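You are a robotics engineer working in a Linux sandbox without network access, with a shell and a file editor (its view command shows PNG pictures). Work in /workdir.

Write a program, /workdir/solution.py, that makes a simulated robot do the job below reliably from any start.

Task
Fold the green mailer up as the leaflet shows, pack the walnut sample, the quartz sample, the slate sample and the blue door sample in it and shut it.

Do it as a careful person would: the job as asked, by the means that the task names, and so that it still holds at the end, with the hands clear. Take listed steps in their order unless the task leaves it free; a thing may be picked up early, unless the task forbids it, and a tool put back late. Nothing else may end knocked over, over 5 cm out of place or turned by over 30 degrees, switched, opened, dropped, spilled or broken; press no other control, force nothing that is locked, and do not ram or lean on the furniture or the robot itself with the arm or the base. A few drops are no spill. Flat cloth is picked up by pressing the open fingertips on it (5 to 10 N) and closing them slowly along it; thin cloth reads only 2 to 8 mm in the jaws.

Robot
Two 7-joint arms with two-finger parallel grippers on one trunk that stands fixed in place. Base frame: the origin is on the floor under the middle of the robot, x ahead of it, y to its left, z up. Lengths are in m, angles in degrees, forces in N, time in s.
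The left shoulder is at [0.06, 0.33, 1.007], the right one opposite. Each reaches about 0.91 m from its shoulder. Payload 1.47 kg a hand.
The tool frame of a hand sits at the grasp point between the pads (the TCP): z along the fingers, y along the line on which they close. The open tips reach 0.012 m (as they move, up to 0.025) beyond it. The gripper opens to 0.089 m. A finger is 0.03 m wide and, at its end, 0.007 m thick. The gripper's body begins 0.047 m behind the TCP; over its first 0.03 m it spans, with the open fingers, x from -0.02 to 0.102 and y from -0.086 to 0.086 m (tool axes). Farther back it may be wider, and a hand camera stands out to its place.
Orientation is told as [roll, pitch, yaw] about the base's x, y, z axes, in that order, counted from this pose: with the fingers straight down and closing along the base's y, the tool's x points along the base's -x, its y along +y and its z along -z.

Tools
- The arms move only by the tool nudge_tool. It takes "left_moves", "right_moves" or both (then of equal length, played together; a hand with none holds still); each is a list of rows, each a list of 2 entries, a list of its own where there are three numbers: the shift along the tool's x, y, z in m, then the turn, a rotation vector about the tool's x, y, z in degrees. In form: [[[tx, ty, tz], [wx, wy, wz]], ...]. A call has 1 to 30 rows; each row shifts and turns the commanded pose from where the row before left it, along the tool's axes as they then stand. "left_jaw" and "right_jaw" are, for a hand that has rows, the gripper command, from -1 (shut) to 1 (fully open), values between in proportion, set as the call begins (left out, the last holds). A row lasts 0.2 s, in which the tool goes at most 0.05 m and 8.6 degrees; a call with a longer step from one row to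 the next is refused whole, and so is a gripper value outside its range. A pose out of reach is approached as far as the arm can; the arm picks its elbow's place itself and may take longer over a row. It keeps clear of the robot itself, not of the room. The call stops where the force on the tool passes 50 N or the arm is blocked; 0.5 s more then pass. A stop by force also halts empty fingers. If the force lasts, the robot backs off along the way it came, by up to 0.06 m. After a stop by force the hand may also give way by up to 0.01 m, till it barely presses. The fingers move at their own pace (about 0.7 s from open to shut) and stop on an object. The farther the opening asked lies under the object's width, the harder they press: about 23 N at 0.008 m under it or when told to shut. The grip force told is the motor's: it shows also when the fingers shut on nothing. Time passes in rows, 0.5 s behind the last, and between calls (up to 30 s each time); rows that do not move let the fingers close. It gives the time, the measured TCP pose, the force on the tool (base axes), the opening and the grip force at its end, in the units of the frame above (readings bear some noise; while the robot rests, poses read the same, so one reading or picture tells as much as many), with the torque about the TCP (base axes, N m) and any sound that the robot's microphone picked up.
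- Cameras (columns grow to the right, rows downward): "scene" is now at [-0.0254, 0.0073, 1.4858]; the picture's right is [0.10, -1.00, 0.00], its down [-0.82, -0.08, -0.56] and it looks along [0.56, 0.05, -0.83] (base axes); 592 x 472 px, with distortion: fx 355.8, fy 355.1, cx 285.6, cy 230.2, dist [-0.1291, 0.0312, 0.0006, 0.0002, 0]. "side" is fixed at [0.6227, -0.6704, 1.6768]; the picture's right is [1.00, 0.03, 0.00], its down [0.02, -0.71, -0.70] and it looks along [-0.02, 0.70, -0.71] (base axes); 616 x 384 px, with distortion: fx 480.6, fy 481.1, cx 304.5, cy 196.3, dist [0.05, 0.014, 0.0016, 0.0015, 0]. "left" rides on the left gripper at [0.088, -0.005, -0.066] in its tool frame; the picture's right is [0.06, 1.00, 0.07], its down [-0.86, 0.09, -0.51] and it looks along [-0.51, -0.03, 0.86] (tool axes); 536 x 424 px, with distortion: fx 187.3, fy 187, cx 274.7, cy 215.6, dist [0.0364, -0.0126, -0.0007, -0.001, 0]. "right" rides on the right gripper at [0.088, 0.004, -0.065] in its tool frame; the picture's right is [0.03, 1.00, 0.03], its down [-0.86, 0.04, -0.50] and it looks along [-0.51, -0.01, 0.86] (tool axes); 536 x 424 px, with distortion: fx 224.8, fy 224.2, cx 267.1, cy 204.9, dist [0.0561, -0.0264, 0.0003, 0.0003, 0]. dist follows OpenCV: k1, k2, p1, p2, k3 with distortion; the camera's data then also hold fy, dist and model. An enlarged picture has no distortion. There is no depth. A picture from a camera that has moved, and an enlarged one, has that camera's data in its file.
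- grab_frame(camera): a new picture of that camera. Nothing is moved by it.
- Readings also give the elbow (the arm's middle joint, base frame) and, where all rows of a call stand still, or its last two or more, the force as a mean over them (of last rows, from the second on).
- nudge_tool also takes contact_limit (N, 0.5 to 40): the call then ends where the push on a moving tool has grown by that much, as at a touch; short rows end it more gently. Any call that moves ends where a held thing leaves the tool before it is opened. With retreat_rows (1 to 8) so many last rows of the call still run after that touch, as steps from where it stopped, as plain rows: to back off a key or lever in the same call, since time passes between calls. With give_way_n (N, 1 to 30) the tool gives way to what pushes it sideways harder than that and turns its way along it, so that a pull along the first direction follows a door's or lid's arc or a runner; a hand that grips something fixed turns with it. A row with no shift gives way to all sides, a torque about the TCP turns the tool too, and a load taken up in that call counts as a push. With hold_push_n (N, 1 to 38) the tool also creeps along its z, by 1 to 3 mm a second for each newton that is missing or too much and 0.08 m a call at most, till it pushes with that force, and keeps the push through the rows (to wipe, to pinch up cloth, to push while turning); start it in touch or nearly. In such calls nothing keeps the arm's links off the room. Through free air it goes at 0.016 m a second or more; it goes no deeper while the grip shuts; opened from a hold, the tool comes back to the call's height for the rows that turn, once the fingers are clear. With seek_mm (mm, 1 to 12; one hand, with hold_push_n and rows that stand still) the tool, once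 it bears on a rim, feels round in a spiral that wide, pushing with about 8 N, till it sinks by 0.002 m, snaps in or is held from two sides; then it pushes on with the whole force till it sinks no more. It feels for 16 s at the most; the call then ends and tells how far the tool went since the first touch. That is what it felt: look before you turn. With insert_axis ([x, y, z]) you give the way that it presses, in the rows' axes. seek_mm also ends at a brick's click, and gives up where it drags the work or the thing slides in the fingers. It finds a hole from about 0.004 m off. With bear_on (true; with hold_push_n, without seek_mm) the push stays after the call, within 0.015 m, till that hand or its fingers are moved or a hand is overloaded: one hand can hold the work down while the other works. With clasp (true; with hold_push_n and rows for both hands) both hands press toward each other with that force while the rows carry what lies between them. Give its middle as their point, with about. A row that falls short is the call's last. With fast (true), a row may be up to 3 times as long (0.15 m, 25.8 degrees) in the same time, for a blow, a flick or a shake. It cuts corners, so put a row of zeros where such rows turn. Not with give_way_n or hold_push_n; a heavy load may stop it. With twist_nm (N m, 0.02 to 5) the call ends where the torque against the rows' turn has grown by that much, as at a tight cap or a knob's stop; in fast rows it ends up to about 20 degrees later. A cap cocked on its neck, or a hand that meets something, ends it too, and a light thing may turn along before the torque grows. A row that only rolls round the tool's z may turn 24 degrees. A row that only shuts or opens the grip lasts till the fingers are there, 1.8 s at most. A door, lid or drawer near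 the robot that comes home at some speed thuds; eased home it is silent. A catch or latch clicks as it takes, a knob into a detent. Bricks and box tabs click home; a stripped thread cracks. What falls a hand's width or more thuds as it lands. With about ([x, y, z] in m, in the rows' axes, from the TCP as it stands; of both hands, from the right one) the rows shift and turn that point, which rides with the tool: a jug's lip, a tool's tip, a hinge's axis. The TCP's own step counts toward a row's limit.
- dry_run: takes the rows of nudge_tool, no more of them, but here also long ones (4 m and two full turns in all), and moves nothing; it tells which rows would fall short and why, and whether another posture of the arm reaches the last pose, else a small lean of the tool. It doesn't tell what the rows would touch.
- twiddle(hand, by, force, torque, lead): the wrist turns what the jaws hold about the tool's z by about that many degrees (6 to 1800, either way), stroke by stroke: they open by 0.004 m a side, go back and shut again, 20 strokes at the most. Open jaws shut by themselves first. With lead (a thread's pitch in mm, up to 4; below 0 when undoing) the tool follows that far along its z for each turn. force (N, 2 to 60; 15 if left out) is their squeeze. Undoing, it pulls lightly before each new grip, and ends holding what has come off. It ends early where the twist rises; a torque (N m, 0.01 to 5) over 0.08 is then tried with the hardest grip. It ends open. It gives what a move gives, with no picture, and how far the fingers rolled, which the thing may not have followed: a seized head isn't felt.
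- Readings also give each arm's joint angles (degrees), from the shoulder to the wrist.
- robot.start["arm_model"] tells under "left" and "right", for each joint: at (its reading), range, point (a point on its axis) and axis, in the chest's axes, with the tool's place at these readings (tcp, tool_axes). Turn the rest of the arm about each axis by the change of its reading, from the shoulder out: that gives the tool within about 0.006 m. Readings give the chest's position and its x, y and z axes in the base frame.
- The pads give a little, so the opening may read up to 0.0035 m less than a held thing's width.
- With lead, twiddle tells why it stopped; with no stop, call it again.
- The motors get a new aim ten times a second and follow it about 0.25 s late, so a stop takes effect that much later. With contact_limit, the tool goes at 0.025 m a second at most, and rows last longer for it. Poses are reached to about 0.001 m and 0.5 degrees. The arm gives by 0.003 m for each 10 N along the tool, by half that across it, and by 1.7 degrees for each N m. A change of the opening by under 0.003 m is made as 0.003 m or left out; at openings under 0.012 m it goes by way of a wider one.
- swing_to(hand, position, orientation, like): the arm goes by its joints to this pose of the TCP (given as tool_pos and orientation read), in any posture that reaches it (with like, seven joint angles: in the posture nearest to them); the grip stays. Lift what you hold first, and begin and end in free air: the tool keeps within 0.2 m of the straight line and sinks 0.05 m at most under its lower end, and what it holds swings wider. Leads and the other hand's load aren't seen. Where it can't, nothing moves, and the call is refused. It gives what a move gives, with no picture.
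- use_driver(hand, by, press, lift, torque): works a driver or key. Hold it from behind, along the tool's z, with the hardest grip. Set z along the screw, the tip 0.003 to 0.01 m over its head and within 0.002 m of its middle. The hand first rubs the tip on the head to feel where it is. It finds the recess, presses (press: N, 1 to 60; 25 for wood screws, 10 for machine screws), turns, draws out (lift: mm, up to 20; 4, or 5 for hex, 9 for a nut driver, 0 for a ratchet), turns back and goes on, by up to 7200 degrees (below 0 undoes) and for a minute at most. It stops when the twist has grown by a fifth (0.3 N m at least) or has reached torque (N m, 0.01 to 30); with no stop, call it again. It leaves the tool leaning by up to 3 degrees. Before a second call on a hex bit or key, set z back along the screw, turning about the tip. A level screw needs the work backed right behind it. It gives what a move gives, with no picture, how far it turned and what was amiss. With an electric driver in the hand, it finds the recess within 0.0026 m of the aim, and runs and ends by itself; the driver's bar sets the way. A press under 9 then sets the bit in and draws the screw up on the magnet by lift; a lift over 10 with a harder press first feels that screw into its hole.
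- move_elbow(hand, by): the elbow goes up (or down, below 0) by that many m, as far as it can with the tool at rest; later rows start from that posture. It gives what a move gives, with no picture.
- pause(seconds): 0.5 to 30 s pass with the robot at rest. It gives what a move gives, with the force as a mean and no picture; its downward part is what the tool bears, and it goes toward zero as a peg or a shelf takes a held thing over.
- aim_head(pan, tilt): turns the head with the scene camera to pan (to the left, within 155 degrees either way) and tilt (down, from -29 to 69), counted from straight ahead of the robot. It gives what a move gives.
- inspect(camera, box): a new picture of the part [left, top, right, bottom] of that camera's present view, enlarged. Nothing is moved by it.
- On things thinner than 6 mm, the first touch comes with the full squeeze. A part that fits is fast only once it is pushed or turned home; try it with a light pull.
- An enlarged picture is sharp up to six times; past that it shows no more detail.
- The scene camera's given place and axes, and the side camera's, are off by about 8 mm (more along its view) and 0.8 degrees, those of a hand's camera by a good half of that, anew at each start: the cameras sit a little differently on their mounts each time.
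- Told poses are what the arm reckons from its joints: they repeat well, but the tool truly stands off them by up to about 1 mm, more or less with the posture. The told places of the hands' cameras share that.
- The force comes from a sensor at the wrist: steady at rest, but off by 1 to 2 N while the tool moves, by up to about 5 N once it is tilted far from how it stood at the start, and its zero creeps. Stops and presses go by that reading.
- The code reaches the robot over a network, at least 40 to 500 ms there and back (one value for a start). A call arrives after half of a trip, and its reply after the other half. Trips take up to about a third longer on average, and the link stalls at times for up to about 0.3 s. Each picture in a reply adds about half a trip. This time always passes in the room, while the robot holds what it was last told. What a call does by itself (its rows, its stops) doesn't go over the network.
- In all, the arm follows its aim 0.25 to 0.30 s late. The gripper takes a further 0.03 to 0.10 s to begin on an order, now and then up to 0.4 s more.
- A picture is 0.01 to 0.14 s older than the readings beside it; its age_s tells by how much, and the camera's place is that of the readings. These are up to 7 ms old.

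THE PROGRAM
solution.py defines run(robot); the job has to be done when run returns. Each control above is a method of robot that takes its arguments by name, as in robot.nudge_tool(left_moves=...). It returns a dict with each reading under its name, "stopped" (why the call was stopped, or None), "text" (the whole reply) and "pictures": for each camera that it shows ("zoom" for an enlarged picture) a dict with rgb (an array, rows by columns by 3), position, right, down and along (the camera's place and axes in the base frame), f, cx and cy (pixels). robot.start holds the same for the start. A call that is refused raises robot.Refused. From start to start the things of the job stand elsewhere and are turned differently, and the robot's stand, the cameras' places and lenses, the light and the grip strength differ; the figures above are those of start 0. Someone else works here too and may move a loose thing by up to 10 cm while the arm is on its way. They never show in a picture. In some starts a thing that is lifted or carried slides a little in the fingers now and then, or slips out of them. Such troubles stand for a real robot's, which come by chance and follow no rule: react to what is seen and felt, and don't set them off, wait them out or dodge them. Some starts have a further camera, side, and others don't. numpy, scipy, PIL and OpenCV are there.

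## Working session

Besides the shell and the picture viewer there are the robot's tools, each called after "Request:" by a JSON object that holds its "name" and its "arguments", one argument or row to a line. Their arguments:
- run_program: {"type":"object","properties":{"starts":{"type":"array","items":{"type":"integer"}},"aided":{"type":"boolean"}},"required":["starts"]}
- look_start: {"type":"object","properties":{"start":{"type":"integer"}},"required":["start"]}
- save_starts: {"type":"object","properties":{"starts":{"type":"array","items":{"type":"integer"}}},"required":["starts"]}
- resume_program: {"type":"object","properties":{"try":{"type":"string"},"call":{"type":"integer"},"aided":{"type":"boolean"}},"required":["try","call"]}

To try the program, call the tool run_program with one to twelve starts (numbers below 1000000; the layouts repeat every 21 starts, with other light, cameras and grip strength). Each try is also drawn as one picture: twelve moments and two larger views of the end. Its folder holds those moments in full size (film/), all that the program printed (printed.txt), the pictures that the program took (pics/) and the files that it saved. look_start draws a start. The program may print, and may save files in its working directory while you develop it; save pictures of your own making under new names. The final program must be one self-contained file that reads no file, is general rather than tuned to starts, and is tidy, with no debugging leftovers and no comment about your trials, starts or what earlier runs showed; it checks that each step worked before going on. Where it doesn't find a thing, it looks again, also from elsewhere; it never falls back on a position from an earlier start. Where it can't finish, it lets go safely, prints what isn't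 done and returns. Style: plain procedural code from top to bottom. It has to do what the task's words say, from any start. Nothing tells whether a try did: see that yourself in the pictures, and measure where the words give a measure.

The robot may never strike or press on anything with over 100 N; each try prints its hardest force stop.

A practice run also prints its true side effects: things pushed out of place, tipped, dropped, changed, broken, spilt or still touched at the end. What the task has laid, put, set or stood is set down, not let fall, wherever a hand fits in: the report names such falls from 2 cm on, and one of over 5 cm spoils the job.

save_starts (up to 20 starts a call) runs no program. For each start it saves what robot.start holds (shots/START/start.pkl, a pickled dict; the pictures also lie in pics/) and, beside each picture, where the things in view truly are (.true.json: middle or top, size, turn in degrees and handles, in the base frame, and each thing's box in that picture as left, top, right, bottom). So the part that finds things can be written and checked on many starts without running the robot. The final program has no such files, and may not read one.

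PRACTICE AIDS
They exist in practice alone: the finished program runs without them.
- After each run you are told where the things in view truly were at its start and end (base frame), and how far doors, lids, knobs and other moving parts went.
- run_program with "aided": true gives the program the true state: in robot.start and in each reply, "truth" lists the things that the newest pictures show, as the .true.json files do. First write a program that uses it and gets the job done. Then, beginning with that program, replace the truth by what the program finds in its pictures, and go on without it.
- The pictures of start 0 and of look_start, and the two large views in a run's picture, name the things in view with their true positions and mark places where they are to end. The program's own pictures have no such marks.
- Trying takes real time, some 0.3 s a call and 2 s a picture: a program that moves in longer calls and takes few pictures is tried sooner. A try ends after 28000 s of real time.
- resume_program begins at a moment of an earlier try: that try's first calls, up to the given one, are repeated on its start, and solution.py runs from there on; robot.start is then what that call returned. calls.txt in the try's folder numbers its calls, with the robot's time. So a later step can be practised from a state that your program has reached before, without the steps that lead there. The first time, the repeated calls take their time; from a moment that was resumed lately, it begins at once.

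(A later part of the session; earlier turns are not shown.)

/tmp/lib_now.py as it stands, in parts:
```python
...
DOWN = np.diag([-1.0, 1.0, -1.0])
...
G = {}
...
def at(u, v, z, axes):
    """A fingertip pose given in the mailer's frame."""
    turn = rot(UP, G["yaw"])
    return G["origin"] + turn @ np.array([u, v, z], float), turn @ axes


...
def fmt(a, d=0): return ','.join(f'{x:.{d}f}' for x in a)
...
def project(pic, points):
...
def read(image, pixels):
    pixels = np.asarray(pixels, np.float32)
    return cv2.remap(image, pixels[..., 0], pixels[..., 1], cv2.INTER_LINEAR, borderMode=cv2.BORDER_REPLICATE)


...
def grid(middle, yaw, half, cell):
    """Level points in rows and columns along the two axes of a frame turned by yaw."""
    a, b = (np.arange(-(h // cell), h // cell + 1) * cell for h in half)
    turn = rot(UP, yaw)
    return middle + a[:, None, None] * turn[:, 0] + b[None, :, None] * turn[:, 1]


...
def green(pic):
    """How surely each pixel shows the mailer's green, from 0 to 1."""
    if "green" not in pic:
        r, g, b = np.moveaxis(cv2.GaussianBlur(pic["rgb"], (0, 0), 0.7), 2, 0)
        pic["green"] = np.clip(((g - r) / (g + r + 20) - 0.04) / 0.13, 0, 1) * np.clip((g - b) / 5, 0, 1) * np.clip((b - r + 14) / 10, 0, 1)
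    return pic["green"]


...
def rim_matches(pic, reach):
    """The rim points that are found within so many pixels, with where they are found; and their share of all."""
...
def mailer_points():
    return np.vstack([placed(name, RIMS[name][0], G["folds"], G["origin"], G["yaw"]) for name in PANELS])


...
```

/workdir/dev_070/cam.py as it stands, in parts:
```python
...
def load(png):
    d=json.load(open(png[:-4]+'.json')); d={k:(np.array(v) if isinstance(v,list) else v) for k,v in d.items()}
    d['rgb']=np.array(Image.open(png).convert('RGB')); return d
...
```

```bash
cd /workdir && cat dev/dbg.py dev/main.py dev/model.py; cat mk.sh rs fin sm
```

```text
# ---- debugging helpers
import pickle, traceback
np.set_printoptions(precision=1, suppress=True, linewidth=200)
LOG = open('log.txt', 'w')
SHORT = {'left ': 'L', 'right ': 'R', 'inner wall': 'in', 'wall top': 'top', 'outer wall': 'out', 'back ear': 'be', 'front ear': 'fe', 'lid wing': 'wg', 'back wall': 'B', 'front wall': 'F', 'tuck flap': 'T', 'wing':'wg','tuck':'T','back':'B','front':'F'}
def log(*a): print(*a, file=LOG, flush=True)
def short(k):
    for a, b in SHORT.items(): k = k.replace(a, b)
    return k
def truth():
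    t = G['robot'].truth
    if isinstance(t, dict): t = t['things']
    return {x['name'].replace('green mailer ', ''): x for x in (t or [])}
PIV = {'left inner wall': (-163.1, 0), 'left wall top': (-156.1, 0), 'left outer wall': (-98.3, 0), 'right inner wall': (163.1, 0), 'right wall top': (156.1, 0), 'right outer wall': (98.3, 0), 'back wall': (0, 51.4), 'front wall': (0, -51.4), 'lid': (0, 109.5)}
def truepose():
    T = truth(); m = T.get('green mailer')
    if not m: return None
    A = [(0, 0)]; B = [m['centre'][:2]]
    flat = all(abs(v['now']) < 3 for v in T.values() if 'now' in v)
    for k, p in PIV.items():
        if k in T and (flat or 'outer' in k or k in ('back wall', 'front wall')): A.append(p); B.append(T[k]['pivot'][:2])
    A = np.array(A, float); B = 1000 * np.array(B); a = A - A.mean(0); b = B - B.mean(0)
    y = np.degrees(np.arctan2((a[:, 0] * b[:, 1] - a[:, 1] * b[:, 0]).sum(), (a * b).sum())) if len(A) > 2 else m['yaw']
    y = m['yaw'] + np.clip(wrap(y - m['yaw']), -0.5, 0.5)
    c = B.mean(0) - rot(UP, y)[:2, :2] @ A.mean(0)
    return np.array([c[0], c[1], 1000 * m['centre'][2] - 1.5]), y, m['tilt']
def angles():
    o = [f"{short(k)}={v['now']:.0f}" for k, v in sorted(truth().items()) if 'now' in v and abs(v['now']) > 1.9 and not ('packed' in G and short(k)[-2:] in ('fe','be','in','ut','op','B','F') and 84 < v['now'] < 96)]
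    t = truepose()
    if t: o.append(f"|{fmt(local(t[0]),1)},{wrap(t[1]-G['yaw']):.1f}" + (f" tilt {t[2]:g}" if t[2] else ''))
    return ' '.join(o)
def fmt(a, d=0): return ','.join(f'{x:.{d}f}' for x in a)
def truesamples(): return {n: t for n, t in truth().items() if n.endswith('sample') and 'goal' not in n and 'centre' in t}
def state(): return {k: v for k, v in G.items() if k not in ('robot', 'reply', 'lens')} | {'lens': {n: slim(p) for n, p in G['lens'].items()}}
def slim(p): return {k: (v.astype(np.uint8) if k == 'rgb' else v) for k, v in p.items() if k not in ('green', 'tones')}
def keep(tag, pics):
    s = state(); s['lens'] = {n: dict(p, rgb=np.zeros(p['rgb'].shape[:2] + (0,))) for n, p in s['lens'].items()}
    pickle.dump(dict(G=s, pics=[slim(p) for p in pics], truth=truth()), open(f"{G['robot'].n:04d}_{tag}.pkl", 'wb'))
def note(tag, *a):
    o = [f"#{G['robot'].n}", tag]
    if tag == 'locate':
        keep(tag, [a[0]]); o += [f'{a[1]:.2f}', fmt(G['origin']), f"{G['yaw']:.1f}"] + [f"{short(c)}:{G['folds'][c]:.0f}" for c in a[2]] + [angles()]
    elif tag == 'sample':
        keep(tag, [a[0]]); o += [a[0]['name'], f'{a[1]:.2f}', fmt(a[2][:2]), a[3]]; S = truesamples()
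        if S:
            n = min(S, key=lambda n: np.linalg.norm(1000 * np.array(S[n]['centre'][:2]) - a[2][:2])); o += [n[0], fmt(1000 * np.array(S[n]['centre'][:2]) - a[2][:2]), f"{wrap(S[n]['yaw']-a[3],180):.0f}"]
    elif tag == 'table':
        keep(tag, [a[0]]); o += [f"edge {G['edge']:.0f} {G['square']:.1f} ends {fmt(G['ends'])} leaf {a[1]:.2f} {fmt(table_place(G['leaflet'][0])[:2])} {G['leaflet'][1]:.0f}"]
    elif tag == 'calibrate':
        keep(tag, a[0]); o += [f"{a[1]:.2f}", angles()] + [fmt(m, 1) for m in G['mount'].values()]
    elif a and all(isinstance(h, str) and h in HANDS for h in a):
        for h in a:
            p, R = measured(h); Rm = rot(UP, -G['yaw'])
            o += [h[0], fmt(local(p), 1), 'e', fmt(Rm @ (p - G['aim'][h][0]), 1), 'F', fmt(Rm @ force(h), 1)]
            w = G['reply'][h + '_width'] * 1000
            if w > 1: o += [f'w{w:.1f}']
        o.append(angles())
    else: o += [fmt(x) if isinstance(x, np.ndarray) else ' '.join(f'{y:.0f}' if isinstance(y, float) else str(y) for y in x) if isinstance(x, tuple) else f'{x:.1f}' if isinstance(x, float) else x for x in a] + ([] if a else [angles()])
    log(*o)
class Spy:
    def __init__(s, robot, n=0): s.r = robot; s.start = robot.start; s.Refused = robot.Refused; s.n = n; s.truth = robot.start.get('truth')
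    def __getattr__(s, k):
        f = getattr(s.r, k)
        def g(**kw):
            s.n += 1
            try: r = f(**kw)
            except s.Refused as e: log(f'   [{s.n} {k}] REFUSED', str(e)[:200]); raise
            s.truth = r.get('truth') or s.truth
            warn = [l[:170] for l in r['text'].split('\n') if not l.startswith(('time_s', 'left_', 'right_', 'chest', 'head', 'left joints', 'right joints')) and 'times;' not in l and 'as was asked' not in l and not l.startswith('stops so far') and l.strip()]
            if warn and k not in ('inspect', 'grab_frame'): log(f'   [{s.n} {k}]', *warn)
            return r
        return g
def restore(robot, file, n):
    begin(Spy(robot, n)); s = pickle.load(open(file, 'rb'))['G']; G.update(s); G['aim'] = {h: measured(h) for h in HANDS}
def J(h): log('   q', h, fmt(G['reply'][h + '_joint angles']))


# ---------------------------------------------------------------- the job

def back_off():
    """Sets down a held sample, lets go and takes both hands up and out of the way, the one that holds the mailer last."""
    for hand in sorted(HANDS, key=lambda h: h == G["holder"]):
        if opening(hand) > 10 and G["reply"][hand + "_grasp_force"] > 8:
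            move({hand: shifted(hand, [0, 0, -100])}, step=4, contact_limit=3)
        point, axes = measured(hand)
        move({hand: (point, axes)}, jaws={hand: opening(hand) + 18 * (opening(hand) > 1)}, wait=3)
        if point[2] < G["origin"][2] + 220:
            out = point - 70 * axes[:, 2] + 10 * UP
            move({hand: (out, axes)}, step=10)
            move({hand: (np.array([out[0] - 30, out[1], G["origin"][2] + 260]), axes)}, step=20)
    rest(*HANDS)


def untangle():
    """Brings an arm whose elbow or wrist has wandered back to its usual posture."""
    for hand in HANDS:
        joints = np.abs(G["reply"][hand + "_joint angles"])
        if joints[2] > 70 or joints[4] > 100:
            log("untangle")
            reach(hand, aside(hand))


def work(what, creases, step, *args):
    """Does a step again and again until its check holds. After a hindrance, the named creases are measured anew."""
    for _ in range(5):
        try:
            log("==", what, G["robot"].n, G["reply"]["time_s"]); keep("state", [])
            untangle()
            if front_stands() and not at_spot():
                bring_to_spot()
            if step(*args):
                return
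        except Hindered:
            log("HINDERED", traceback.format_exc().split("\n")[-2])
            back_off()
            locate(*creases)
    raise Unfinished("could not " + what)


STEPS = [("raise the back wall", ["back"], start_back),
         ("fold the front wall", ["front"], fold_front),
         ("fold the back wall", ["back"], finish_back),
         ("fold the left ears", ["back"], fold_ears, "left"),
         ("fold the right ears", ["back"], fold_ears, "right"),
         ("lock the right side", ["right outer"], roll_side, "right"),
         ("lock the left side", ["left outer"], roll_side, "left"),
         ("pack the samples", [], pack),
         ("fold the tuck", ["tuck"], crease_tuck),
         ("fold the left wing", ["left wing"], crease_wing, "left"),
         ("fold the right wing", ["right wing"], crease_wing, "right"),
         ("shut the lid", ["lid"], shut_lid)]


def run(robot):
    begin(robot)
    to_do = list(STEPS)
    try:
        lay_out()
        while to_do:
            work(*to_do[0])
            to_do.pop(0)
        print("The mailer is folded, packed and shut.")
    except (Unfinished, Hindered, robot.Refused) as trouble:
        log(traceback.format_exc())
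        print(f"Stopped: {trouble}. Not done: {', '.join(step[0] for step in to_do)}.")
    try:
        back_off()
    except (Hindered, robot.Refused) as trouble:
        print(f"The hands have let go, but aren't back at rest: {trouble}.")


def mirrored(points):
    return points + [(-u, v) for u, v in points[::-1]]


CARD = 3.0
# Panel: parent, a point of its crease, the way it folds, and its outline on the flat blank.
PANELS = {
    "base": (None, None, None, mirrored([(98.3, -51.4), (98.3, 51.4)])),
    "front": ("base", (0, -51.4), (-1, 0), mirrored([(4, -98), (9, -102), (11, -108.5), (95, -108.5), (95, -51.4)])),
    "back": ("base", (0, 51.4), (1, 0), mirrored([(95, 51.4), (95, 109.5)])),
    "lid": ("back", (0, 109.5), (1, 0), mirrored([(87, 109.5), (87, 209.2)])),
    "tuck": ("lid", (0, 209.2), (1, 0), mirrored([(81, 209.2), (81, 238.5), (78, 249.5), (70, 257.5), (59, 260.5)])),
}
for name, s in SIDE.items():
    for part, parent, u, outline in (
            (" outer", "base", 98.3, [(98.3, -53), (156.1, -53), (156.1, 53), (98.3, 53)]),
            (" top", name + " outer", 156.1, [(156.1, -49.3), (163.1, -49.3), (163.1, 49.3), (156.1, 49.3)]),
            (" inner", name + " top", 163.1, [(163.1, -49.3), (219.4, -46), (219.4, 46), (163.1, 49.3)]),
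            (" front ear", "front", 95, [(95, -107.5), (116, -106), (140, -92), (140, -59), (136, -55), (95, -55)]),
            (" back ear", "back", 95, [(95, 55), (136, 55), (140, 59), (140, 92), (116, 106), (95, 107.5)]),
            (" wing", "lid", 87, [(87, 112.5), (95, 114), (105, 121), (115, 129), (125, 140), (136, 155), (136, 185), (87, 202)])):
        PANELS[name + part] = parent, (s * u, 0), (0, -s), [(s * a, b) for a, b in outline[::s]]


def panel_pose(name, folds):
    """Rotation and shift that take a panel from the flat blank to where the given folds put it."""
    parent, point, axis, _ = PANELS[name]
    if parent is None:
        return np.eye(3), np.zeros(3)
    outer, shift = panel_pose(parent, folds)
    turn, point = rot([*axis, 0], folds.get(name, 0)), np.array([*point, CARD / 2])
    return outer @ turn, shift + outer @ (point - turn @ point)


def within(outline, points):
    inside = np.zeros(points.shape[:-1], bool)
    x, y = points[..., 0], points[..., 1]
    for (a, b), (c, d) in zip(outline, outline[1:] + outline[:1]):
        if b != d:
            inside ^= ((b > y) != (d > y)) & (x < a + (y - b) * (c - a) / (d - b))
    return inside


FINGERS = np.array([(x, s * np.interp(d, [0, 2, 7, 8, 40, 49, 56], [4.8, 6.4, 6.8, 13, 13, 21.5, 33]), -d)
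                    for d in range(57) for x in (-15, -7, 0, 7, 15) for s in (-1, 0, 1)])


def against(name, folds, u, v, axes, gap=0.0, inner=False):
    """The pose at which the shut fingers, their tip level with (u, v) of the blank, touch a panel's outer or inner face."""
    turn, shift = panel_pose(name, folds)
    points = FINGERS @ (turn.T @ axes).T + [u, v, 0]
    depths = points[within(PANELS[name][3], points), 2]
    depth = CARD + gap - depths.min() if inner else -gap - depths.max()
    return at(*(turn @ [u, v, depth] + shift), axes)


def lowest(axes):
    """How far the shut fingers reach below their tip's middle."""
    return -(FINGERS @ axes[2]).min()


SAMPLE = (60, 40, 16)
TABLE_WIDTH = 1300
LEAFLET_WIDTH, LEAFLET_LEAN = 412, 30
MIDDLE = (0, 35)
ON_EDGE = (60, 16, 40)
CLEAR, SURE = 0.35, 0.5
CARRY = 24
ARM = 636
# Concave corners of the blank, for the left and the right fingertip, between which it can neither slip nor turn.
CAGES = [((-s * 150, -72), (s * u, v))[::order] for u, v in ((150, 72), (93, 221)) for s in (1, -1) for order in (1, -1)]
#!/bin/bash
cd /workdir; f="dev/core.py dev/dbg.py"; for x in "$@"; do f="$f dev/$x.py"; done; cat $f > solution.py; python3 -m py_compile solution.py
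#!/usr/bin/env python3
# rs N RUN [RUN..] -> solution.py for resumes at any "==" line of these runs, N steps on;  rs -> full run
import sys,os,glob
os.chdir('/workdir'); os.system('./mk.sh model see prep fold main drv')
if len(sys.argv)>1:
    T={}
    for r in sys.argv[2:]:
        for d in glob.glob(f'/workdir/runs/{r}*'):
            for l in open(d+'/log.txt'):
                if l.startswith('=='):
                    w=l.split(); T[float(w[-1])]=(f'{d}/{int(w[-2]):04d}_state.pkl',int(w[-2]),' '.join(w[1:-2]),int(sys.argv[1]))
    open('solution.py','a').write(f'RESUME = {T!r}\n')
#!/usr/bin/env python3
# fin: builds the final solution.py
import re,os,ast
os.chdir('/workdir')
src=open('dev/head.py').read()+''.join(open(f'dev/{n}.py').read() for n in 'core model see prep fold main'.split())
src='\n'.join(l for l in src.split('\n') if not re.match(r'\s*(note|log|keep|J)\(',l))
src=re.sub(r'\n{4,}','\n\n\n',src)
open('solution.py','w').write(src)
tree=ast.parse(src)
import builtins,symtable
top=symtable.symtable(src,'s','exec'); defined={s.get_name() for s in top.get_symbols() if s.is_assigned() or s.is_imported()}
used=set()
def walk(t):
    for s in t.get_symbols():
        if s.is_referenced() and (s.is_global() or t is top): used.add(s.get_name())
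    for c in t.get_children(): walk(c)
walk(top)
print('undefined',used-defined-set(dir(builtins)),'unused',defined-used)
for f in ast.walk(tree):
    if isinstance(f,ast.FunctionDef):
        st={n.id for n in ast.walk(f) if isinstance(n,ast.Name) and isinstance(n.ctx,ast.Store)}|{a.arg for a in f.args.args}
        ld={n.id for n in ast.walk(f) if isinstance(n,ast.Name) and isinstance(n.ctx,ast.Load)}
        if st-ld-{'_'}: print('unused local',f.name,st-ld-{'_'})
print(len(src.split('\n')),'lines; longest',max(map(len,src.split('\n'))))
#!/usr/bin/env python3
# sm RUN [RUN..]: short summary of runs
import sys,glob,re
for r in sys.argv[1:]:
  for d in sorted(glob.glob(f'/workdir/runs/{r}*')):
    L=open(d+'/log.txt').read().replace('; the commanded pose is now the measured one','').split('\n'); print('#####',d.split('/')[-1]); o=[]
    for l in L:
        if l.startswith('=='): w=l.split(); o.append(''.join(x[0] for x in w[1:-3] if x!='the')+w[-3][:4]+'@'+w[-2])
        elif 'heard: click' in l and len(l)<40: o.append('click')
        elif ' park ' in l: o.append('park')
        elif l.startswith('untangle'): o.append('untangle')
        elif l.startswith(('   [','HIND','DONE','<run','  File')) and 'in work' not in l and 'in run' not in l or 'Error' in l or ' later ' in l or 'Refused' in l: o.append('\n   '+l.strip()[:190]+'\n')
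    print(' '.join(o).replace('\n \n','\n').strip())
```

```bash
cd /workdir && ls runs/079_start405/pics && ./mk.sh model see prep fold main && cp solution.py /tmp/lib_now.py && cd /tmp && cat > t405.py <<'E'
from lib_now import *
import pickle
d=pickle.load(open('/workdir/runs/079_start405/0020_calibrate.pkl','rb'))
G.update(d['G'])
ims=[]
for p in d['pics']:
    p['rgb']=p['rgb'].astype(np.float32)
    g=green(p)
    print(p['name'],p['rgb'].shape,rim_matches(p,2)[4], p['rgb'].mean((0,1)), read(p['rgb'],project(p,at(0,0,3,DOWN)[0][None,None])))
    im=p['rgb'].astype(np.uint8).copy()
    for q in project(p,mailer_points()): cv2.circle(im,tuple(int(c) for c in q),1,(255,0,0),-1)
    ims.append(np.vstack([cv2.resize(im,(480,380)),cv2.resize(np.dstack([g*255]*3).astype(np.uint8),(480,380))]))
cv2.imwrite('/tmp/m.png',np.hstack(ims)[...,::-1])
E
python3 t405.py
```

```text
000_left.json
000_left.png
000_right.json
000_right.png
000_scene.json
000_scene.png
000_side.json
000_side.png
005_scene.json
005_scene.png
006_scene.json
006_scene.png
007_zoom.json
007_zoom.png
016_left.json
016_left.png
017_zoom.json
017_zoom.png
019_zoom.json
019_zoom.png
022_zoom.json
022_zoom.png
024_scene.json
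024_scene.png
025_zoom.json
025_zoom.png
028_zoom.json
028_zoom.png
030_zoom.json
030_zoom.png
033_zoom.json
033_zoom.png
035_scene.json
035_scene.png
036_zoom.json
036_zoom.png
039_zoom.json
039_zoom.png
041_zoom.json
041_zoom.png
044_zoom.json
044_zoom.png
046_scene.json
046_scene.png
047_zoom.json
047_zoom.png
left (421, 536, 3) 0.12080536912751678 [177.3 157.3 124.9] [[[108.2 151.3 102.1]]]
left (421, 536, 3) 0.05263157894736842 [201.9 180.5 144.9] [[[121.2 167.9 115.1]]]
left (421, 536, 3) 0.09771986970684039 [171.2 153.3 120.3] [[[108.3 152.1 102.8]]]
scene (476, 592, 3) 0.939209726443769 [149.7 142.9 110.7] [[[107.5 154.2 106.5]]]
```

View /tmp/m.png

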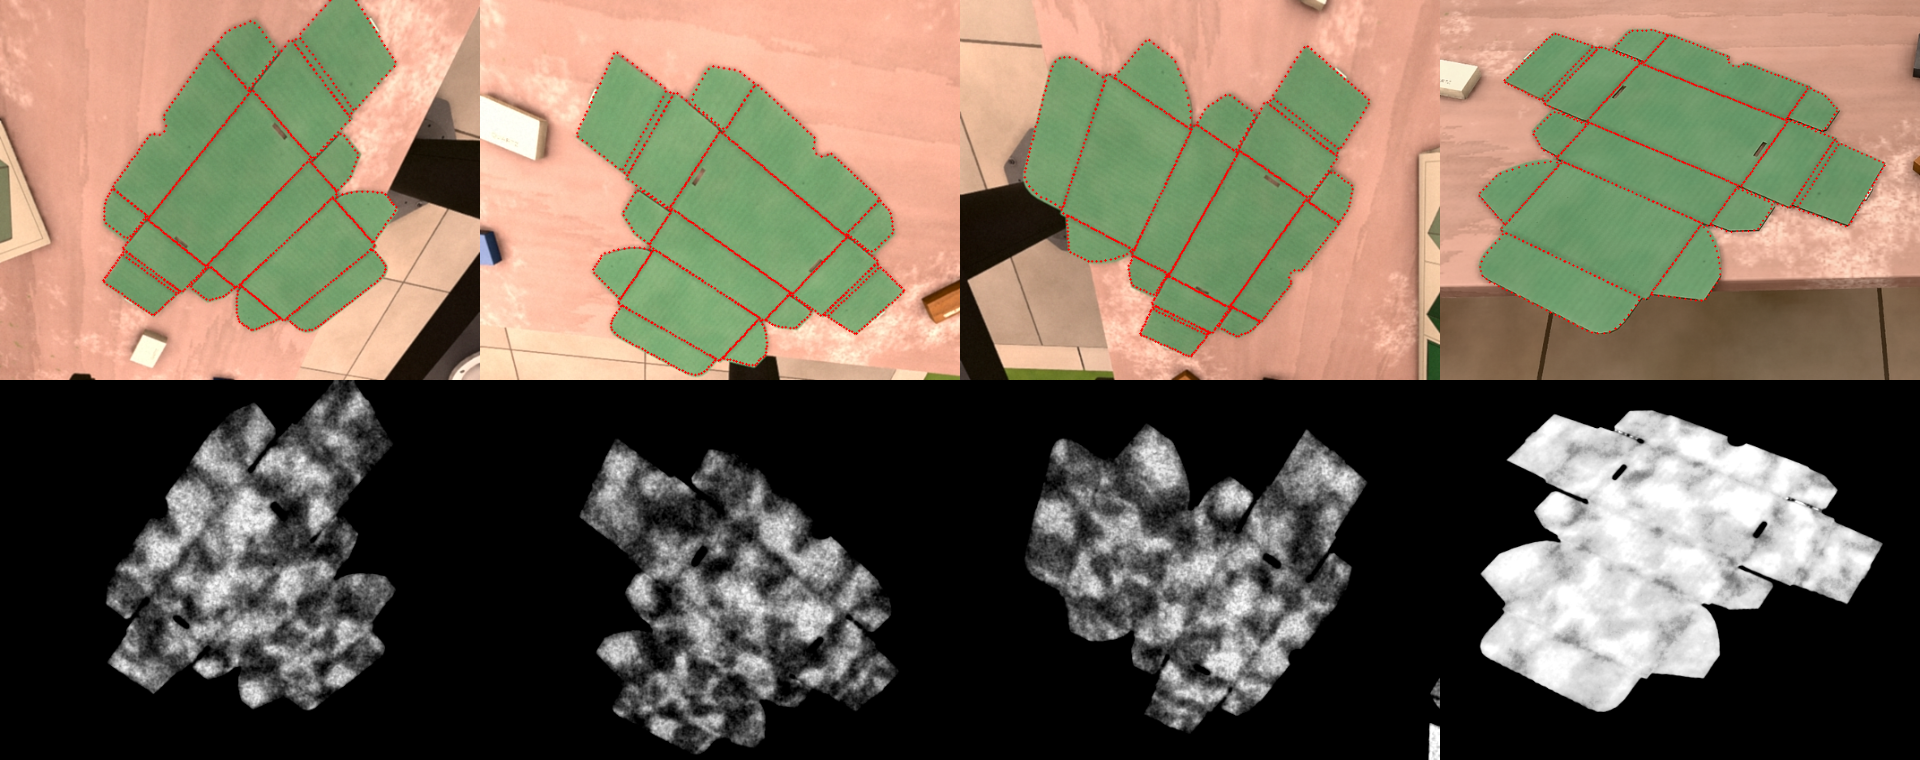

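```bash
cd /tmp && cat > tcol.py <<'E'
from lib_now import *
import pickle,glob,os
seen=set(); rows=[]
for f in sorted(glob.glob('/workdir/runs/*/*_calibrate.pkl')):
    st=f.split('/')[3].split('_')[1]
    try: d=pickle.load(open(f,'rb'))
    except Exception: continue
    G.update(d['G'])
    for p in d['pics']:
        if (st,p['name']) in seen: continue
        seen.add((st,p['name']))
        p['rgb']=p['rgb'].astype(np.float32)
        c=np.median(read(p['rgb'],project(p,grid(at(0,50,3,DOWN)[0],G['yaw'],(70,120),10))).reshape(-1,3),0)
        rows.append((st,p['name'],c))
for st,n,c in rows: print(st[5:],n[0],fmt(c),f'{c[0]/c[1]:.2f} {c[2]/c[1]:.2f}',end=' | ')
C=np.array([c for _,_,c in rows]); R=C/C[:,1:2]
print(); np.set_printoptions(precision=3); print(R.mean(0),R.std(0),R.min(0),R.max(0), np.sort(C[:,2]-C[:,0])[:15], np.sort(C[:,1]-C[:,2])[:10])
E
python3 tcol.py; cat /workdir/runs/079_start406/log.txt | grep -v cage | cut -c1-150 | head -150
```

```text
20 l 87,136,99 0.64 0.73 | 20 r 93,147,108 0.64 0.73 | 20 s 113,173,131 0.66 0.76 | 6 l 102,157,117 0.65 0.75 | 6 r 93,149,111 0.63 0.75 | 6 s 112,175,135 0.64 0.77 | 10 l 111,176,121 0.63 0.69 | 10 r 109,181,126 0.60 0.69 | 10 s 102,164,113 0.62 0.69 | 1 l 103,173,137 0.59 0.79 | 1 r 97,158,122 0.61 0.77 | 1 s 99,163,127 0.61 0.78 | 2 l 106,161,132 0.66 0.82 | 2 r 119,174,140 0.68 0.81 | 2 s 128,184,148 0.69 0.81 | 13 l 86,155,124 0.55 0.80 | 13 s 110,184,145 0.60 0.79 | 13 r 90,157,123 0.57 0.78 | 3 r 125,188,137 0.67 0.73 | 3 s 132,190,139 0.70 0.73 | 3 l 109,160,117 0.68 0.73 | 18 l 103,193,140 0.53 0.73 | 18 s 94,175,127 0.54 0.73 | 18 r 93,171,124 0.54 0.73 | 0 l 103,161,125 0.64 0.78 | 0 s 94,148,120 0.64 0.81 | 0 r 86,136,107 0.63 0.79 | 5 l 92,156,120 0.59 0.77 | 5 s 99,165,129 0.60 0.78 | 5 r 89,153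,121 0.58 0.79 | 11 l 110,180,132 0.61 0.73 | 11 s 129,200,149 0.65 0.75 | 11 r 125,212,165 0.59 0.78 | 7 r 118,202,170 0.58 0.85 | 7 s 99,168,142 0.59 0.85 | 7 l 99,172,145 0.57 0.84 | 12 l 104,164,116 0.63 0.71 | 12 s 108,174,124 0.62 0.71 | 12 r 99,165,120 0.60 0.73 | 14 l 90,164,109 0.55 0.66 | 14 s 107,187,121 0.58 0.65 | 14 r 97,173,112 0.56 0.65 | 15 l 91,137,101 0.66 0.74 | 15 s 108,155,116 0.70 0.75 | 15 r 98,143,105 0.69 0.74 | 16 r 104,165,122 0.63 0.74 | 16 s 102,162,122 0.63 0.75 | 16 l 98,148,107 0.66 0.72 | 4 r 94,163,121 0.57 0.74 | 4 s 98,166,125 0.59 0.75 | 4 l 111,193,145 0.58 0.75 | 8 r 106,155,114 0.68 0.74 | 8 s 92,151,123 0.61 0.81 | 8 l 94,150,117 0.63 0.78 | 9 l 110,174,129 0.63 0.74 | 9 s 109,166,124 0.66 0.75 | 9 r 119,181,131 0.66 0.72 | 17 l 98,158,116 0.62 0.74 | 17 s 117,181,134 0.65 0.74 | 17 r 96,154,114 0.62 0.74 | 19 l 94,161,123 0.58 0.76 | 19 s 102,175,136 0.58 0.78 | 19 r 103,175,134 0.59 0.76 | 21 l 93,144,105 0.64 0.73 | 21 s 102,157,114 0.65 0.73 | 21 r 104,164,119 0.63 0.73 | 22 l 119,187,125 0.63 0.67 | 22 s 99,155,105 0.64 0.67 | 22 r 107,162,108 0.66 0.67 | 23 r 88,146,106 0.61 0.73 | 23 s 80,133,100 0.60 0.75 | 23 l 86,142,105 0.61 0.74 | 27 l 82,132,112 0.62 0.85 | 27 s 103,156,128 0.66 0.82 | 27 r 108,163,134 0.66 0.82 | 33 l 80,136,111 0.59 0.81 | 33 s 94,154,126 0.61 0.82 | 33 r 86,148,125 0.58 0.84 | 24 r 91,156,110 0.58 0.71 | 24 s 105,175,126 0.60 0.72 | 24 l 91,142,97 0.64 0.68 | 26 l 110,186,162 0.59 0.87 | 26 s 119,199,173 0.60 0.87 | 26 r 112,182,159 0.62 0.87 | 28 r 87,128,104 0.69 0.81 | 28 s 102,153,127 0.66 0.83 | 28 l 126,177,137 0.71 0.78 | 31 r 113,196,156 0.58 0.80 | 31 s 124,210,170 0.59 0.81 | 31 l 128,218,172 0.59 0.79 | 32 l 92,133,107 0.69 0.80 | 32 s 98,139,113 0.71 0.81 | 32 r 97,146,122 0.67 0.84 |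 34 l 96,166,115 0.58 0.69 | 34 s 91,158,112 0.58 0.71 | 34 r 70,128,92 0.55 0.71 | 36 l 93,186,149 0.50 0.80 | 36 s 99,186,147 0.53 0.79 | 36 r 92,179,143 0.51 0.80 | 100 r 97,147,109 0.66 0.74 | 100 s 94,143,108 0.66 0.76 | 100 l 88,137,104 0.64 0.76 | 200 l 87,172,137 0.51 0.80 | 200 s 96,184,151 0.52 0.82 | 200 r 75,149,122 0.50 0.82 | 201 l 111,201,134 0.56 0.67 | 201 s 110,197,136 0.56 0.69 | 201 r 105,193,132 0.54 0.68 | 202 l 98,144,121 0.68 0.83 | 202 s 142,200,167 0.71 0.84 | 202 r 119,169,141 0.70 0.83 | 203 l 98,160,131 0.61 0.82 | 203 s 99,165,136 0.60 0.82 | 203 r 95,163,137 0.58 0.84 | 204 l 109,159,119 0.69 0.75 | 204 s 137,188,139 0.73 0.74 | 204 r 94,129,93 0.73 0.72 | 205 r 100,146,111 0.69 0.76 | 205 s 112,167,131 0.67 0.78 | 205 l 106,159,125 0.67 0.79 | 206 l 107,167,129 0.64 0.77 | 206 s 114,175,136 0.65 0.78 | 206 r 103,160,120 0.64 0.75 | 207 l 94,166,134 0.56 0.81 | 207 s 79,134,105 0.59 0.78 | 207 r 93,166,135 0.56 0.82 | 303 l 97,170,114 0.57 0.67 | 303 s 93,162,110 0.57 0.68 | 303 r 89,160,111 0.56 0.69 | 309 l 97,137,104 0.71 0.76 | 309 s 129,191,151 0.67 0.79 | 309 r 115,163,126 0.70 0.77 | 400 l 88,130,96 0.68 0.74 | 400 s 101,144,106 0.70 0.73 | 400 r 80,119,89 0.67 0.75 | 401 r 87,135,86 0.65 0.64 | 401 s 98,153,102 0.64 0.66 | 401 l 103,163,109 0.63 0.67 | 402 r 90,150,124 0.60 0.83 | 402 s 117,172,135 0.68 0.79 | 402 l 105,165,133 0.64 0.80 | 403 r 111,164,143 0.68 0.87 | 403 s 135,187,164 0.72 0.88 | 403 l 124,177,155 0.70 0.88 | 404 l 102,159,138 0.64 0.86 | 404 s 106,163,135 0.65 0.83 | 404 r 110,167,145 0.66 0.87 | 405 l 113,154,105 0.73 0.68 | 405 s 108,153,106 0.71 0.69 | 406 r 69,112,77 0.61 0.68 | 406 s 98,179,133 0.55 0.75 | 406 l 90,154,111 0.58 0.72 | 407 r 89,132,98 0.67 0.74 | 407 s 106,151,110 0.70 0.73 | 407 l 87,129,95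 0.67 0.74 | 408 l 78,162,109 0.48 0.67 | 408 s 90,182,125 0.49 0.68 | 408 r 91,192,134 0.47 0.70 | 409 r 69,133,100 0.52 0.76 | 409 s 79,137,101 0.57 0.73 | 409 l 77,149,117 0.52 0.78 | 
[0.621 1.    0.761] [0.056 0.    0.055] [0.474 1.    0.637] [0.735 1.    0.877] [-7.788 -2.098 -1.463 -0.242  0.818  1.971  3.561  4.047  4.688  6.145  6.256  6.395  6.431  6.678  6.727] [19.615 21.078 21.725 21.771 22.277 23.    23.002 23.318 23.523 23.873]
#6 locate 0.88 558,-17,750 -110.1 |0.8,-11.8,-5.8,0.1
#20 calibrate 0.89 |-0.8,0.1,0.3,-0.2 -1.2,3.7,-7.6,-0.5,-0.1,-0.2 0.0,0.0,0.0,0.0,0.0,0.0 -1.9,1.6,-10.8,0.3,-0.2,0.0
#21 table edge 448 -7.5 ends -708,592 leaf 0.25 526,80 -22
#23 sample scene 0.85 702,-285 -12.0 b 1,-2 -1
#24 sample scene 0.22 568,-452 -33.0 q 6,7 -1
#25 sample scene 0.78 727,194 78.0 w 4,2 -2
#26 sample scene 0.79 598,260 -48.0 s 3,4 -1
#27 sample scene 0.20 512,-188 72.0 b 191,-99 -85
#30 sample scene 0.30 578,-425 54.0 q -4,-20 -88
#31 sample scene 0.19 531,-228 72.0 b 172,-59 -85
#34 sample scene 0.23 566,-453 -36.0 q 8,8 2
#38 sample left 0.24 540,-205 63.0 b 163,-82 -76
#39 sample left 0.16 744,168 -18.0 w -13,28 -86
#40 sample left 0.17 500,-271 45.0 q 74,-174 -79
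#41 sample left 0.13 771,44 78.0 w -40,152 -2
#46 sample right 0.84 574,-446 -33.0 q -0,1 -1
#47 sample right 0.21 468,-715 3.0 q 106,270 -37
#50 park 702,-285,744 -38 right 78 0 60 713,-330,744 78.0
#53 sample right 0.87 703,-288 -12.0 b 0,1 -1
#64 sample scene 0.86 713,-326 -12.0 b -0,-3 0
#65 sample scene 0.22 567,-451 -36.0 q 7,6 2
#66 sample scene 0.78 727,194 78.0 w 4,2 -2
#67 sample scene 0.79 598,260 -48.0 s 3,4 -1
#68 sample scene 0.20 514,-187 72.0 b 199,-142 -84
#71 sample scene 0.29 578,-425 54.0 q -4,-20 -88
#72 sample scene 0.26 405,-187 84.0 q 169,-258 62
#75 sample scene 0.25 566,-454 -33.0 q 8,9 -1
#79 sample left 0.25 540,-206 63.0 b 173,-123 -75
#80 sample left 0.16 744,168 -18.0 w -13,28 -86
#81 sample left 0.23 468,-188 -24.0 q 106,-257 -10
#82 sample left 0.20 554,-196 66.0 b 159,-133 -78
#83 sample left 0.14 793,19 -12.0 w -62,177 88
#88 sample right 0.83 574,-446 -33.0 q -0,1 -1
#89 sample right 0.78 597,258 -48.0 s 4,6 -1
#90 sample right 0.14 795,5 -12.0 w -64,191 88
#93 park 598,260,744 -38 left -48 0 40 676,310,744 -48.0
#96 sample left 0.74 601,260 -51.0 s -0,4 2
#107 sample scene 0.85 713,-326 -12.0 b -0,-3 0
#108 sample scene 0.23 568,-450 -36.0 q 6,5 2
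#109 sample scene 0.78 727,194 78.0 w 4,2 -2
#110 sample scene 0.79 669,308 -48.0 s 4,5 0
#111 sample scene 0.20 531,-224 66.0 b 182,-105 -78
#114 sample scene 0.30 578,-425 54.0 q -4,-20 -88
#115 sample scene 0.20 544,-192 69.0 b 169,-137 -81
#118 sample scene 0.25 566,-453 -36.0 q 8,8 2
#122 sample left 0.25 540,-206 63.0 b 173,-123 -75
#123 sample left 0.16 744,168 -18.0 w -13,28 -86
#124 sample left 0.23 468,-188 -24.0 q 106,-257 -10
#125 sample left 0.20 554,-196 66.0 b 159,-133 -78
#130 sample right 0.82 574,-447 -33.0 q 0,2 -1
#131 sample right 0.14 761,-6 -81.0 w -30,202 -23
#134 park 727,194,744 -26 left 348 0 60 732,393,744 308.0
#137 sample left 0.71 733,193 75.0 w -2,3 1
#148 sample scene 0.86 713,-326 -12.0 b -0,-3 0
#149 sample scene 0.23 568,-452 -33.0 q 6,7 -1
#150 sample scene 0.76 726,392 39.0 w 4,4 -1
#151 sample scene 0.79 669,308 -48.0 s 4,5 0
#152 sample scene 0.19 514,-188 72.0 b 199,-141 -84
#153 sample scene 0.20 426,-209 -21.0 q 148,-236 -13
#156 sample scene 0.30 578,-425 54.0 q -4,-20 -88
#157 sample scene 0.20 530,-228 72.0 b 183,-101 -84
#158 sample scene 0.21 451,-220 -12.0 q 123,-225 -22
#161 sample scene 0.25 566,-453 -33.0 q 8,8 -1
#162 sample scene 0.40 658,329 45.0 s 15,-16 87
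#163 sample scene 0.20 510,-191 72.0 b 203,-138 -84
#167 sample left 0.54 729,392 39.0 w 1,4 -1
#168 sample left 0.25 540,-206 63.0 b 173,-123 -75
#169 sample left 0.24 468,-188 -24.0 q 106,-257 -10
#174 sample right 0.84 573,-446 -33.0 q 1,1 -1
#175 sample right 0.21 468,-715 3.0 q 106,270 -37
#176 sample right 0.15 795,5 -12.0 s -122,308 -36
#180 locate 0.89 547,-14,744 -109.8 |-0.6,0.1,0.3,-0.2
#180 stroke 0 538,-15,744 -97.5 121,44 0.0
#189 locate 0.88 505,-7,744 -99.4 |-1.2,0.4,0.3,-0.6
#205 calibrate 0.89 |-0.2,1.2,0.3,-0.3 -1.6,3.4,-5.9,-0.6,-0.1,0.0 -3.8,1.0,9.3,-0.3,0.3,-0.4 -1.0,1.6,-9.5,0.4,-0.4,0.2
edge 448.4141901078473 -8.0
== raise the back wall 205 484.7
#208 seesaw l -29.6,-106.7,-8.7 e 0.4,1.3,0.9 F 0.1,0.3,1.7 r 119.9,230.2,17.8 e -0.1,0.2,0.6 F -0.9,0.4,-0.3 F=-2 |-0.2,-2.8,15.3,-0.3 tilt 16
   q left 28,18,12,134,-8,29,-144
   q right -35,66,46,86,31,44,-116
#210 over l 16.3,-4.7,19.4 e -0.7,0.3,0.4 F -0.0,-1.1,-0.3 r 64.1,241.0,17.2 e 0.1,-0.0,-0.0 F -0.7,0.1,-0.1 |-0.5,-3.7,6.3,0.2 tilt 8
#216 hold l 16.8,-3.8,8.8 e 4.2,3.5,12.6 F -1.6,-3.0,21.3 B=8 lid=6 |-0.7,-3.1,0.3,0.2
   q left 48,24,-10,127,-62,10,-91
#218 B l 16.8,-3.7,8.8 e 4.2,3.6,12.6 F -1.4,-3.1,21.3 r 60.2,-8.1,174.4 e 0.2,0.0,0.3 F -1.0,0.7,1.2 B=106 lid=9 T=2 |-0.7,-3.2,0.3,0.2
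   q right -76,33,95,142,63,27,-123
#223 locate 0.92 489,0,744 -99.7 B:57 lid:2 |-1.0,0.4,0.3,0.0
== fold the front wall 223 537.8
#230 hold r -15.4,17.0,8.5 e -5.0,4.7,12.8 F -1.5,-1.3,21.2 B=54 |-1.6,1.4,0.3,0.0
   q right -1,32,34,125,11,12,116
#231 below l -30.3,-115.0,-40.5 e -0.3,-0.2,0.1 F -0.5,-0.9,-0.4 r -15.4,17.0,8.5 e -5.0,4.7,12.8 F -1.5,-1.1,21.5 B=54 |-1.6,1.4,0.3,0.0
   q left 80,24,-39,149,-37,-5,139
#232 F75 l -30.5,-79.0,36.4 e -0.5,-2.6,0.0 F -1.4,-4.8,-1.1 r -15.3,17.1,8.5 e -4.9,4.8,12.8 F -1.5,-1.0,21.3 B=54 F=72 |-1.6,1.4,0.3,0.0
#235 F150 l -29.1,-17.2,30.5 e 0.9,-0.8,5.5 F 0.6,-5.7,8.3 r -15.4,17.2,8.5 e -5.0,4.9,12.8 F -1.6,-0.6,20.9 B=54 F=145 Lfe=-24 Rfe=-24 |-1.4,1.6,0.3,
   q left 44,17,-9,132,33,19,87
#239 locate 0.92 489,-1,744 -99.8 F:83 B:59 Lfe=-9 Rfe=-9 |-1.1,-0.1,0.3,0.1
== fold the back wall 239 574.6
untangle
#243 pinch r 29.8,-50.2,35.5 e -0.2,1.2,0.5 F -0.0,0.1,0.3 w2.8 B=52 F=90 Lfe=-9 Rfe=-9 |-1.1,1.4,0.3,-0.1
#249 locate 0.90 532,-17,744 -90.1 Lfe=-9 Rfe=-9 |-0.2,-0.1,0.3,-0.2
#256 hold r 125.0,-11.9,10.3 e -1.3,4.9,10.5 F 0.0,-0.4,21.1 B=50 F=84 Rfe=-9 |-0.4,-0.0,0.3,0.2
   q right -51,44,60,130,-10,23,99
#258 B146 l -60.4,-88.3,118.3 e -0.4,-0.1,0.2 F 0.2,1.0,1.0 r 125.0,-11.9,10.3 e -1.3,4.9,10.5 F -0.4,-0.1,20.5 Lfe=-9 lid=12 Rfe=-9 |-0.2,0.3,0.3,0.1
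   q left -23,5,42,139,73,46,-129
#261 B150 l 19.9,19.9,31.0 e -0.1,3.5,8.1 F -1.3,1.5,12.4 r 125.0,-11.8,10.2 e -1.3,4.9,10.4 F -0.1,-1.0,22.9 B=146 F=84 Lbe=-21 Rbe=-21 Rfe=-9 |-0.4,
   q left 6,40,27,100,14,40,-75
#266 locate 0.93 531,-17,744 -90.1 F:82 B:86 lid:2 Lfe=-9 Rfe=-9 |-0.1,-0.1,0.3,0.1
== fold the left ears 266 638.6
untangle
#270 pinch r 30.4,-51.0,35.3 e 0.4,0.4,0.3 F -0.7,0.2,0.2 w2.8 B=83 F=90 Lfe=-9 Rbe=-8 Rfe=-9 |-0.1,0.5,0.3,-0.1
#276 locate 0.93 575,-17,744 -90.2 Lfe=-9 Rfe=-9 |-0.2,0.2,0.3,-0.1
#279 pinch r 45.1,-51.5,35.6 e 0.1,-0.1,0.6 F -0.6,0.2,0.1 w2.8 B=81 F=90 Lfe=-9 Rbe=-8 Rfe=-9 |0.3,0.2,0.3,-0.3
#282 left back ear l -76.5,25.1,14.8 e -0.5,0.1,0.4 F -0.3,-1.6,0.2 r 44.7,-50.0,34.9 e -0.3,1.4,6.9 F 1.3,-2.8,11.6 w3.2 B=82 F=90 Lbe=142 Lfe=-10 Rf
#285 left front ear l -79.3,-20.5,10.9 e -0.8,0.1,0.0 F -0.6,0.3,0.3 r 44.3,-48.9,35.1 e -0.7,2.5,7.1 F 0.6,-1.0,10.6 w2.8 B=79 F=90 Lbe=79 Lfe=146 Rf
green 0.0 [309.9 229.1]
green 0.0 [218.3 230.5]
#294 locate 0.96 576,-17,744 -90.3 F:83 B:81 lid:0 Lfe=81 Rfe=-9 |-0.2,0.4,0.3,0.0
== fold the right ears 294 698.4
#297 pinch l -46.2,-50.7,35.3 e -1.2,0.7,0.3 F 0.3,0.1,0.6 w2.8 B=79 F=90 Lbe=79 Lfe=81 Rfe=-9 |-0.9,1.0,0.3,-0.2
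#300 right back ear l -45.1,-49.4,34.4 e -0.1,2.0,6.4 F -1.4,-2.7,11.0 w3.2 r 75.9,25.8,14.7 e -0.1,0.7,0.3 F 0.0,-0.4,0.0 B=80 F=90 Lbe=79 Lfe=81 Rbe
#303 right front ear l -44.8,-48.7,34.4 e 0.2,2.7,6.4 F -0.6,-1.2,10.1 w2.8 r 79.0,-20.0,11.6 e 0.5,0.6,0.7 F 0.2,0.4,0.3 B=79 F=90 Lbe=79 Lfe=81 Rbe=
green 0.0 [235.3 245.1]
green 0.0 [328.2 250.9]
#312 locate 0.98 577,-17,744 -90.3 F:83 B:82 lid:-1 Lfe=81 Rfe=80 |-0.3,0.3,0.3,0.0
== lock the right side 312 739.7
#315 pinch l -44.4,-51.5,35.9 e 0.6,-0.1,0.9 F 0.4,-0.4,0.2 w2.8 B=78 F=90 Lbe=79 Lfe=81 Rfe=80 |-0.6,0.3,0.3,-0.1
#318 straight B=85 F=90 Lbe=79 Lfe=81 Rfe=80 |0.4,1.7,0.3,-0.3
#319 tilt l -51.2,-51.3,43.1 e -0.0,0.1,0.2 F 0.3,0.1,0.3 w2.8 r 249.6,-19.3,14.1 e -0.3,0.7,0.1 F -0.5,0.3,0.1 B=84 F=90 Lbe=79 Lfe=81 Lout=8 |-2.6,0
#322 lift r 79.7,-19.4,72.1 e -0.3,0.6,1.4 F -0.6,-0.6,2.7 F=90 Lbe=79 Lfe=81 Rbe=89 Rfe=89 Rin=12 Rout=90 Rtop=60 |-0.6,1.8,0.3,-0.2
#323 top r 76.0,-19.1,57.7 e -4.2,0.9,16.5 F 0.7,-10.6,27.2 F=90 Lbe=79 Lfe=81 Rbe=99 Rfe=90 Rin=17 Rout=90 Rtop=85 |-0.6,1.8,0.3,-0.2
#324 in r 72.5,-16.1,59.4 e 3.5,3.9,13.4 F 8.3,-6.7,23.0 F=89 Lbe=79 Lfe=81 Rbe=99 Rfe=110 Rin=12 Rout=91 Rtop=89 |-1.7,3.1,0.3,0.3
#325 roll r 57.2,-19.6,8.5 e 0.2,0.4,0.5 F -1.4,-0.6,1.5 B=84 F=90 Lbe=79 Lfe=81 Rbe=89 Rfe=89 Rin=70 Rout=89 Rtop=92 |-1.7,3.2,0.3,0.3
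#326 push r 76.1,-22.6,16.1 e -11.9,-2.6,1.9 F -14.7,-2.8,1.6 B=84 F=89 Lbe=79 Lfe=81 Rbe=90 Rfe=90 Rin=109 Rout=90 Rtop=71 |1.1,1.2,0.3,-0.8
   [327 nudge_tool] heard: click
#327 drag r 76.0,-20.2,10.0 e -14.0,-0.2,7.8 F -15.9,-2.9,8.1 B=85 F=88 Lbe=79 Lfe=81 Rbe=89 Rfe=89 Rin=100 Rout=90 Rtop=80 |1.1,1.2,0.3,-0.8
#329 up r 52.8,-19.6,76.6 e -0.2,0.4,0.6 F -0.1,0.3,0.5 F=90 Lbe=79 Lfe=81 Rbe=89 Rfe=89 Rin=98 Rout=90 Rtop=82 |0.9,1.7,0.3,-0.6
green 0.0 [265.7 147. ]
#331 press r 95.9,-18.2,59.9 e -1.1,1.8,16.9 F 4.5,-12.0,28.0 F=90 Lbe=79 Lfe=81 Rbe=90 Rfe=90 Rin=85 Rout=90 Rtop=94 |0.4,2.1,0.3,-0.2
green 0.0 [266.  147.3]
#339 locate 0.97 577,-15,744 -90.3 Lbe=79 Lfe=81 Rfe=89 Rout=90 Rtop=94 |0.1,0.5,0.3,-0.2
== lock the left side 339 809.0
#342 pinch r 44.7,-51.2,35.8 e -0.3,0.2,0.8 F -0.6,0.1,0.5 w2.8 B=88 F=90 Lfe=81 Rbe=89 Rfe=89 Rin=85 Rout=90 Rtop=94 |-0.1,0.8,0.3,0.2
#343 tilt l -249.8,-19.7,14.4 e 0.0,0.3,0.4 F 0.2,-0.2,0.3 r 51.2,-50.9,43.6 e 0.1,0.5,0.8 F -0.8,0.1,0.1 w2.8 B=88 F=90 Rbe=89 Rfe=89 Rin=85 Rout=90 
#346 lift l -80.0,-20.5,72.3 e 0.1,-0.5,1.6 F 0.0,-0.2,2.5 F=90 Lfe=89 Lin=12 Lout=90 Ltop=60 Rfe=89 Rin=85 Rout=90 Rtop=94 |-0.1,2.6,0.3,-0.2
#347 top l -78.5,-19.2,55.8 e 1.7,0.8,14.7 F -3.1,-9.3,23.8 F=90 Lbe=89 Lfe=89 Lin=6 Lout=88 Ltop=100 Rfe=89 Rin=85 Rout=90 Rtop=94 |-0.1,2.6,0.3,-0.2
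#348 in l -67.4,-17.8,52.1 e 1.6,2.2,6.1 F 0.5,1.4,7.8 F=90 Lbe=89 Lfe=89 Lin=25 Lout=89 Ltop=99 Rfe=89 Rin=85 Rout=90 Rtop=94 |-0.2,2.8,0.3,0.1
#349 roll l -56.7,-19.8,8.4 e 0.3,0.2,0.4 F 0.9,-0.1,0.4 F=90 Lbe=89 Lfe=89 Lin=61 Lout=89 Ltop=98 Rfe=89 Rin=85 Rout=90 Rtop=94 |-0.2,2.8,0.3,0.1
#350 push l -77.2,-22.8,17.3 e 10.9,-2.8,3.1 F 12.7,-2.6,1.5 F=90 Lbe=90 Lfe=90 Lin=110 Lout=90 Ltop=70 Rfe=89 Rin=85 Rout=90 Rtop=94 |-1.1,1.6,0.3,1.
   [351 nudge_tool] heard: click
#351 drag l -77.0,-20.3,10.3 e 13.0,-0.3,8.1 F 13.1,-2.4,7.6 F=89 Lbe=89 Lfe=89 Lin=99 Lout=90 Ltop=81 Rfe=89 Rin=85 Rout=90 Rtop=94 |-0.8,1.8,0.3,0.7
#353 up l -53.0,-20.3,76.3 e 0.0,-0.3,0.3 F -0.2,-0.8,0.0 F=90 Lfe=89 Lin=97 Lout=90 Ltop=82 Rfe=89 Rin=85 Rout=90 Rtop=94 |-0.5,2.3,0.3,0.4
```

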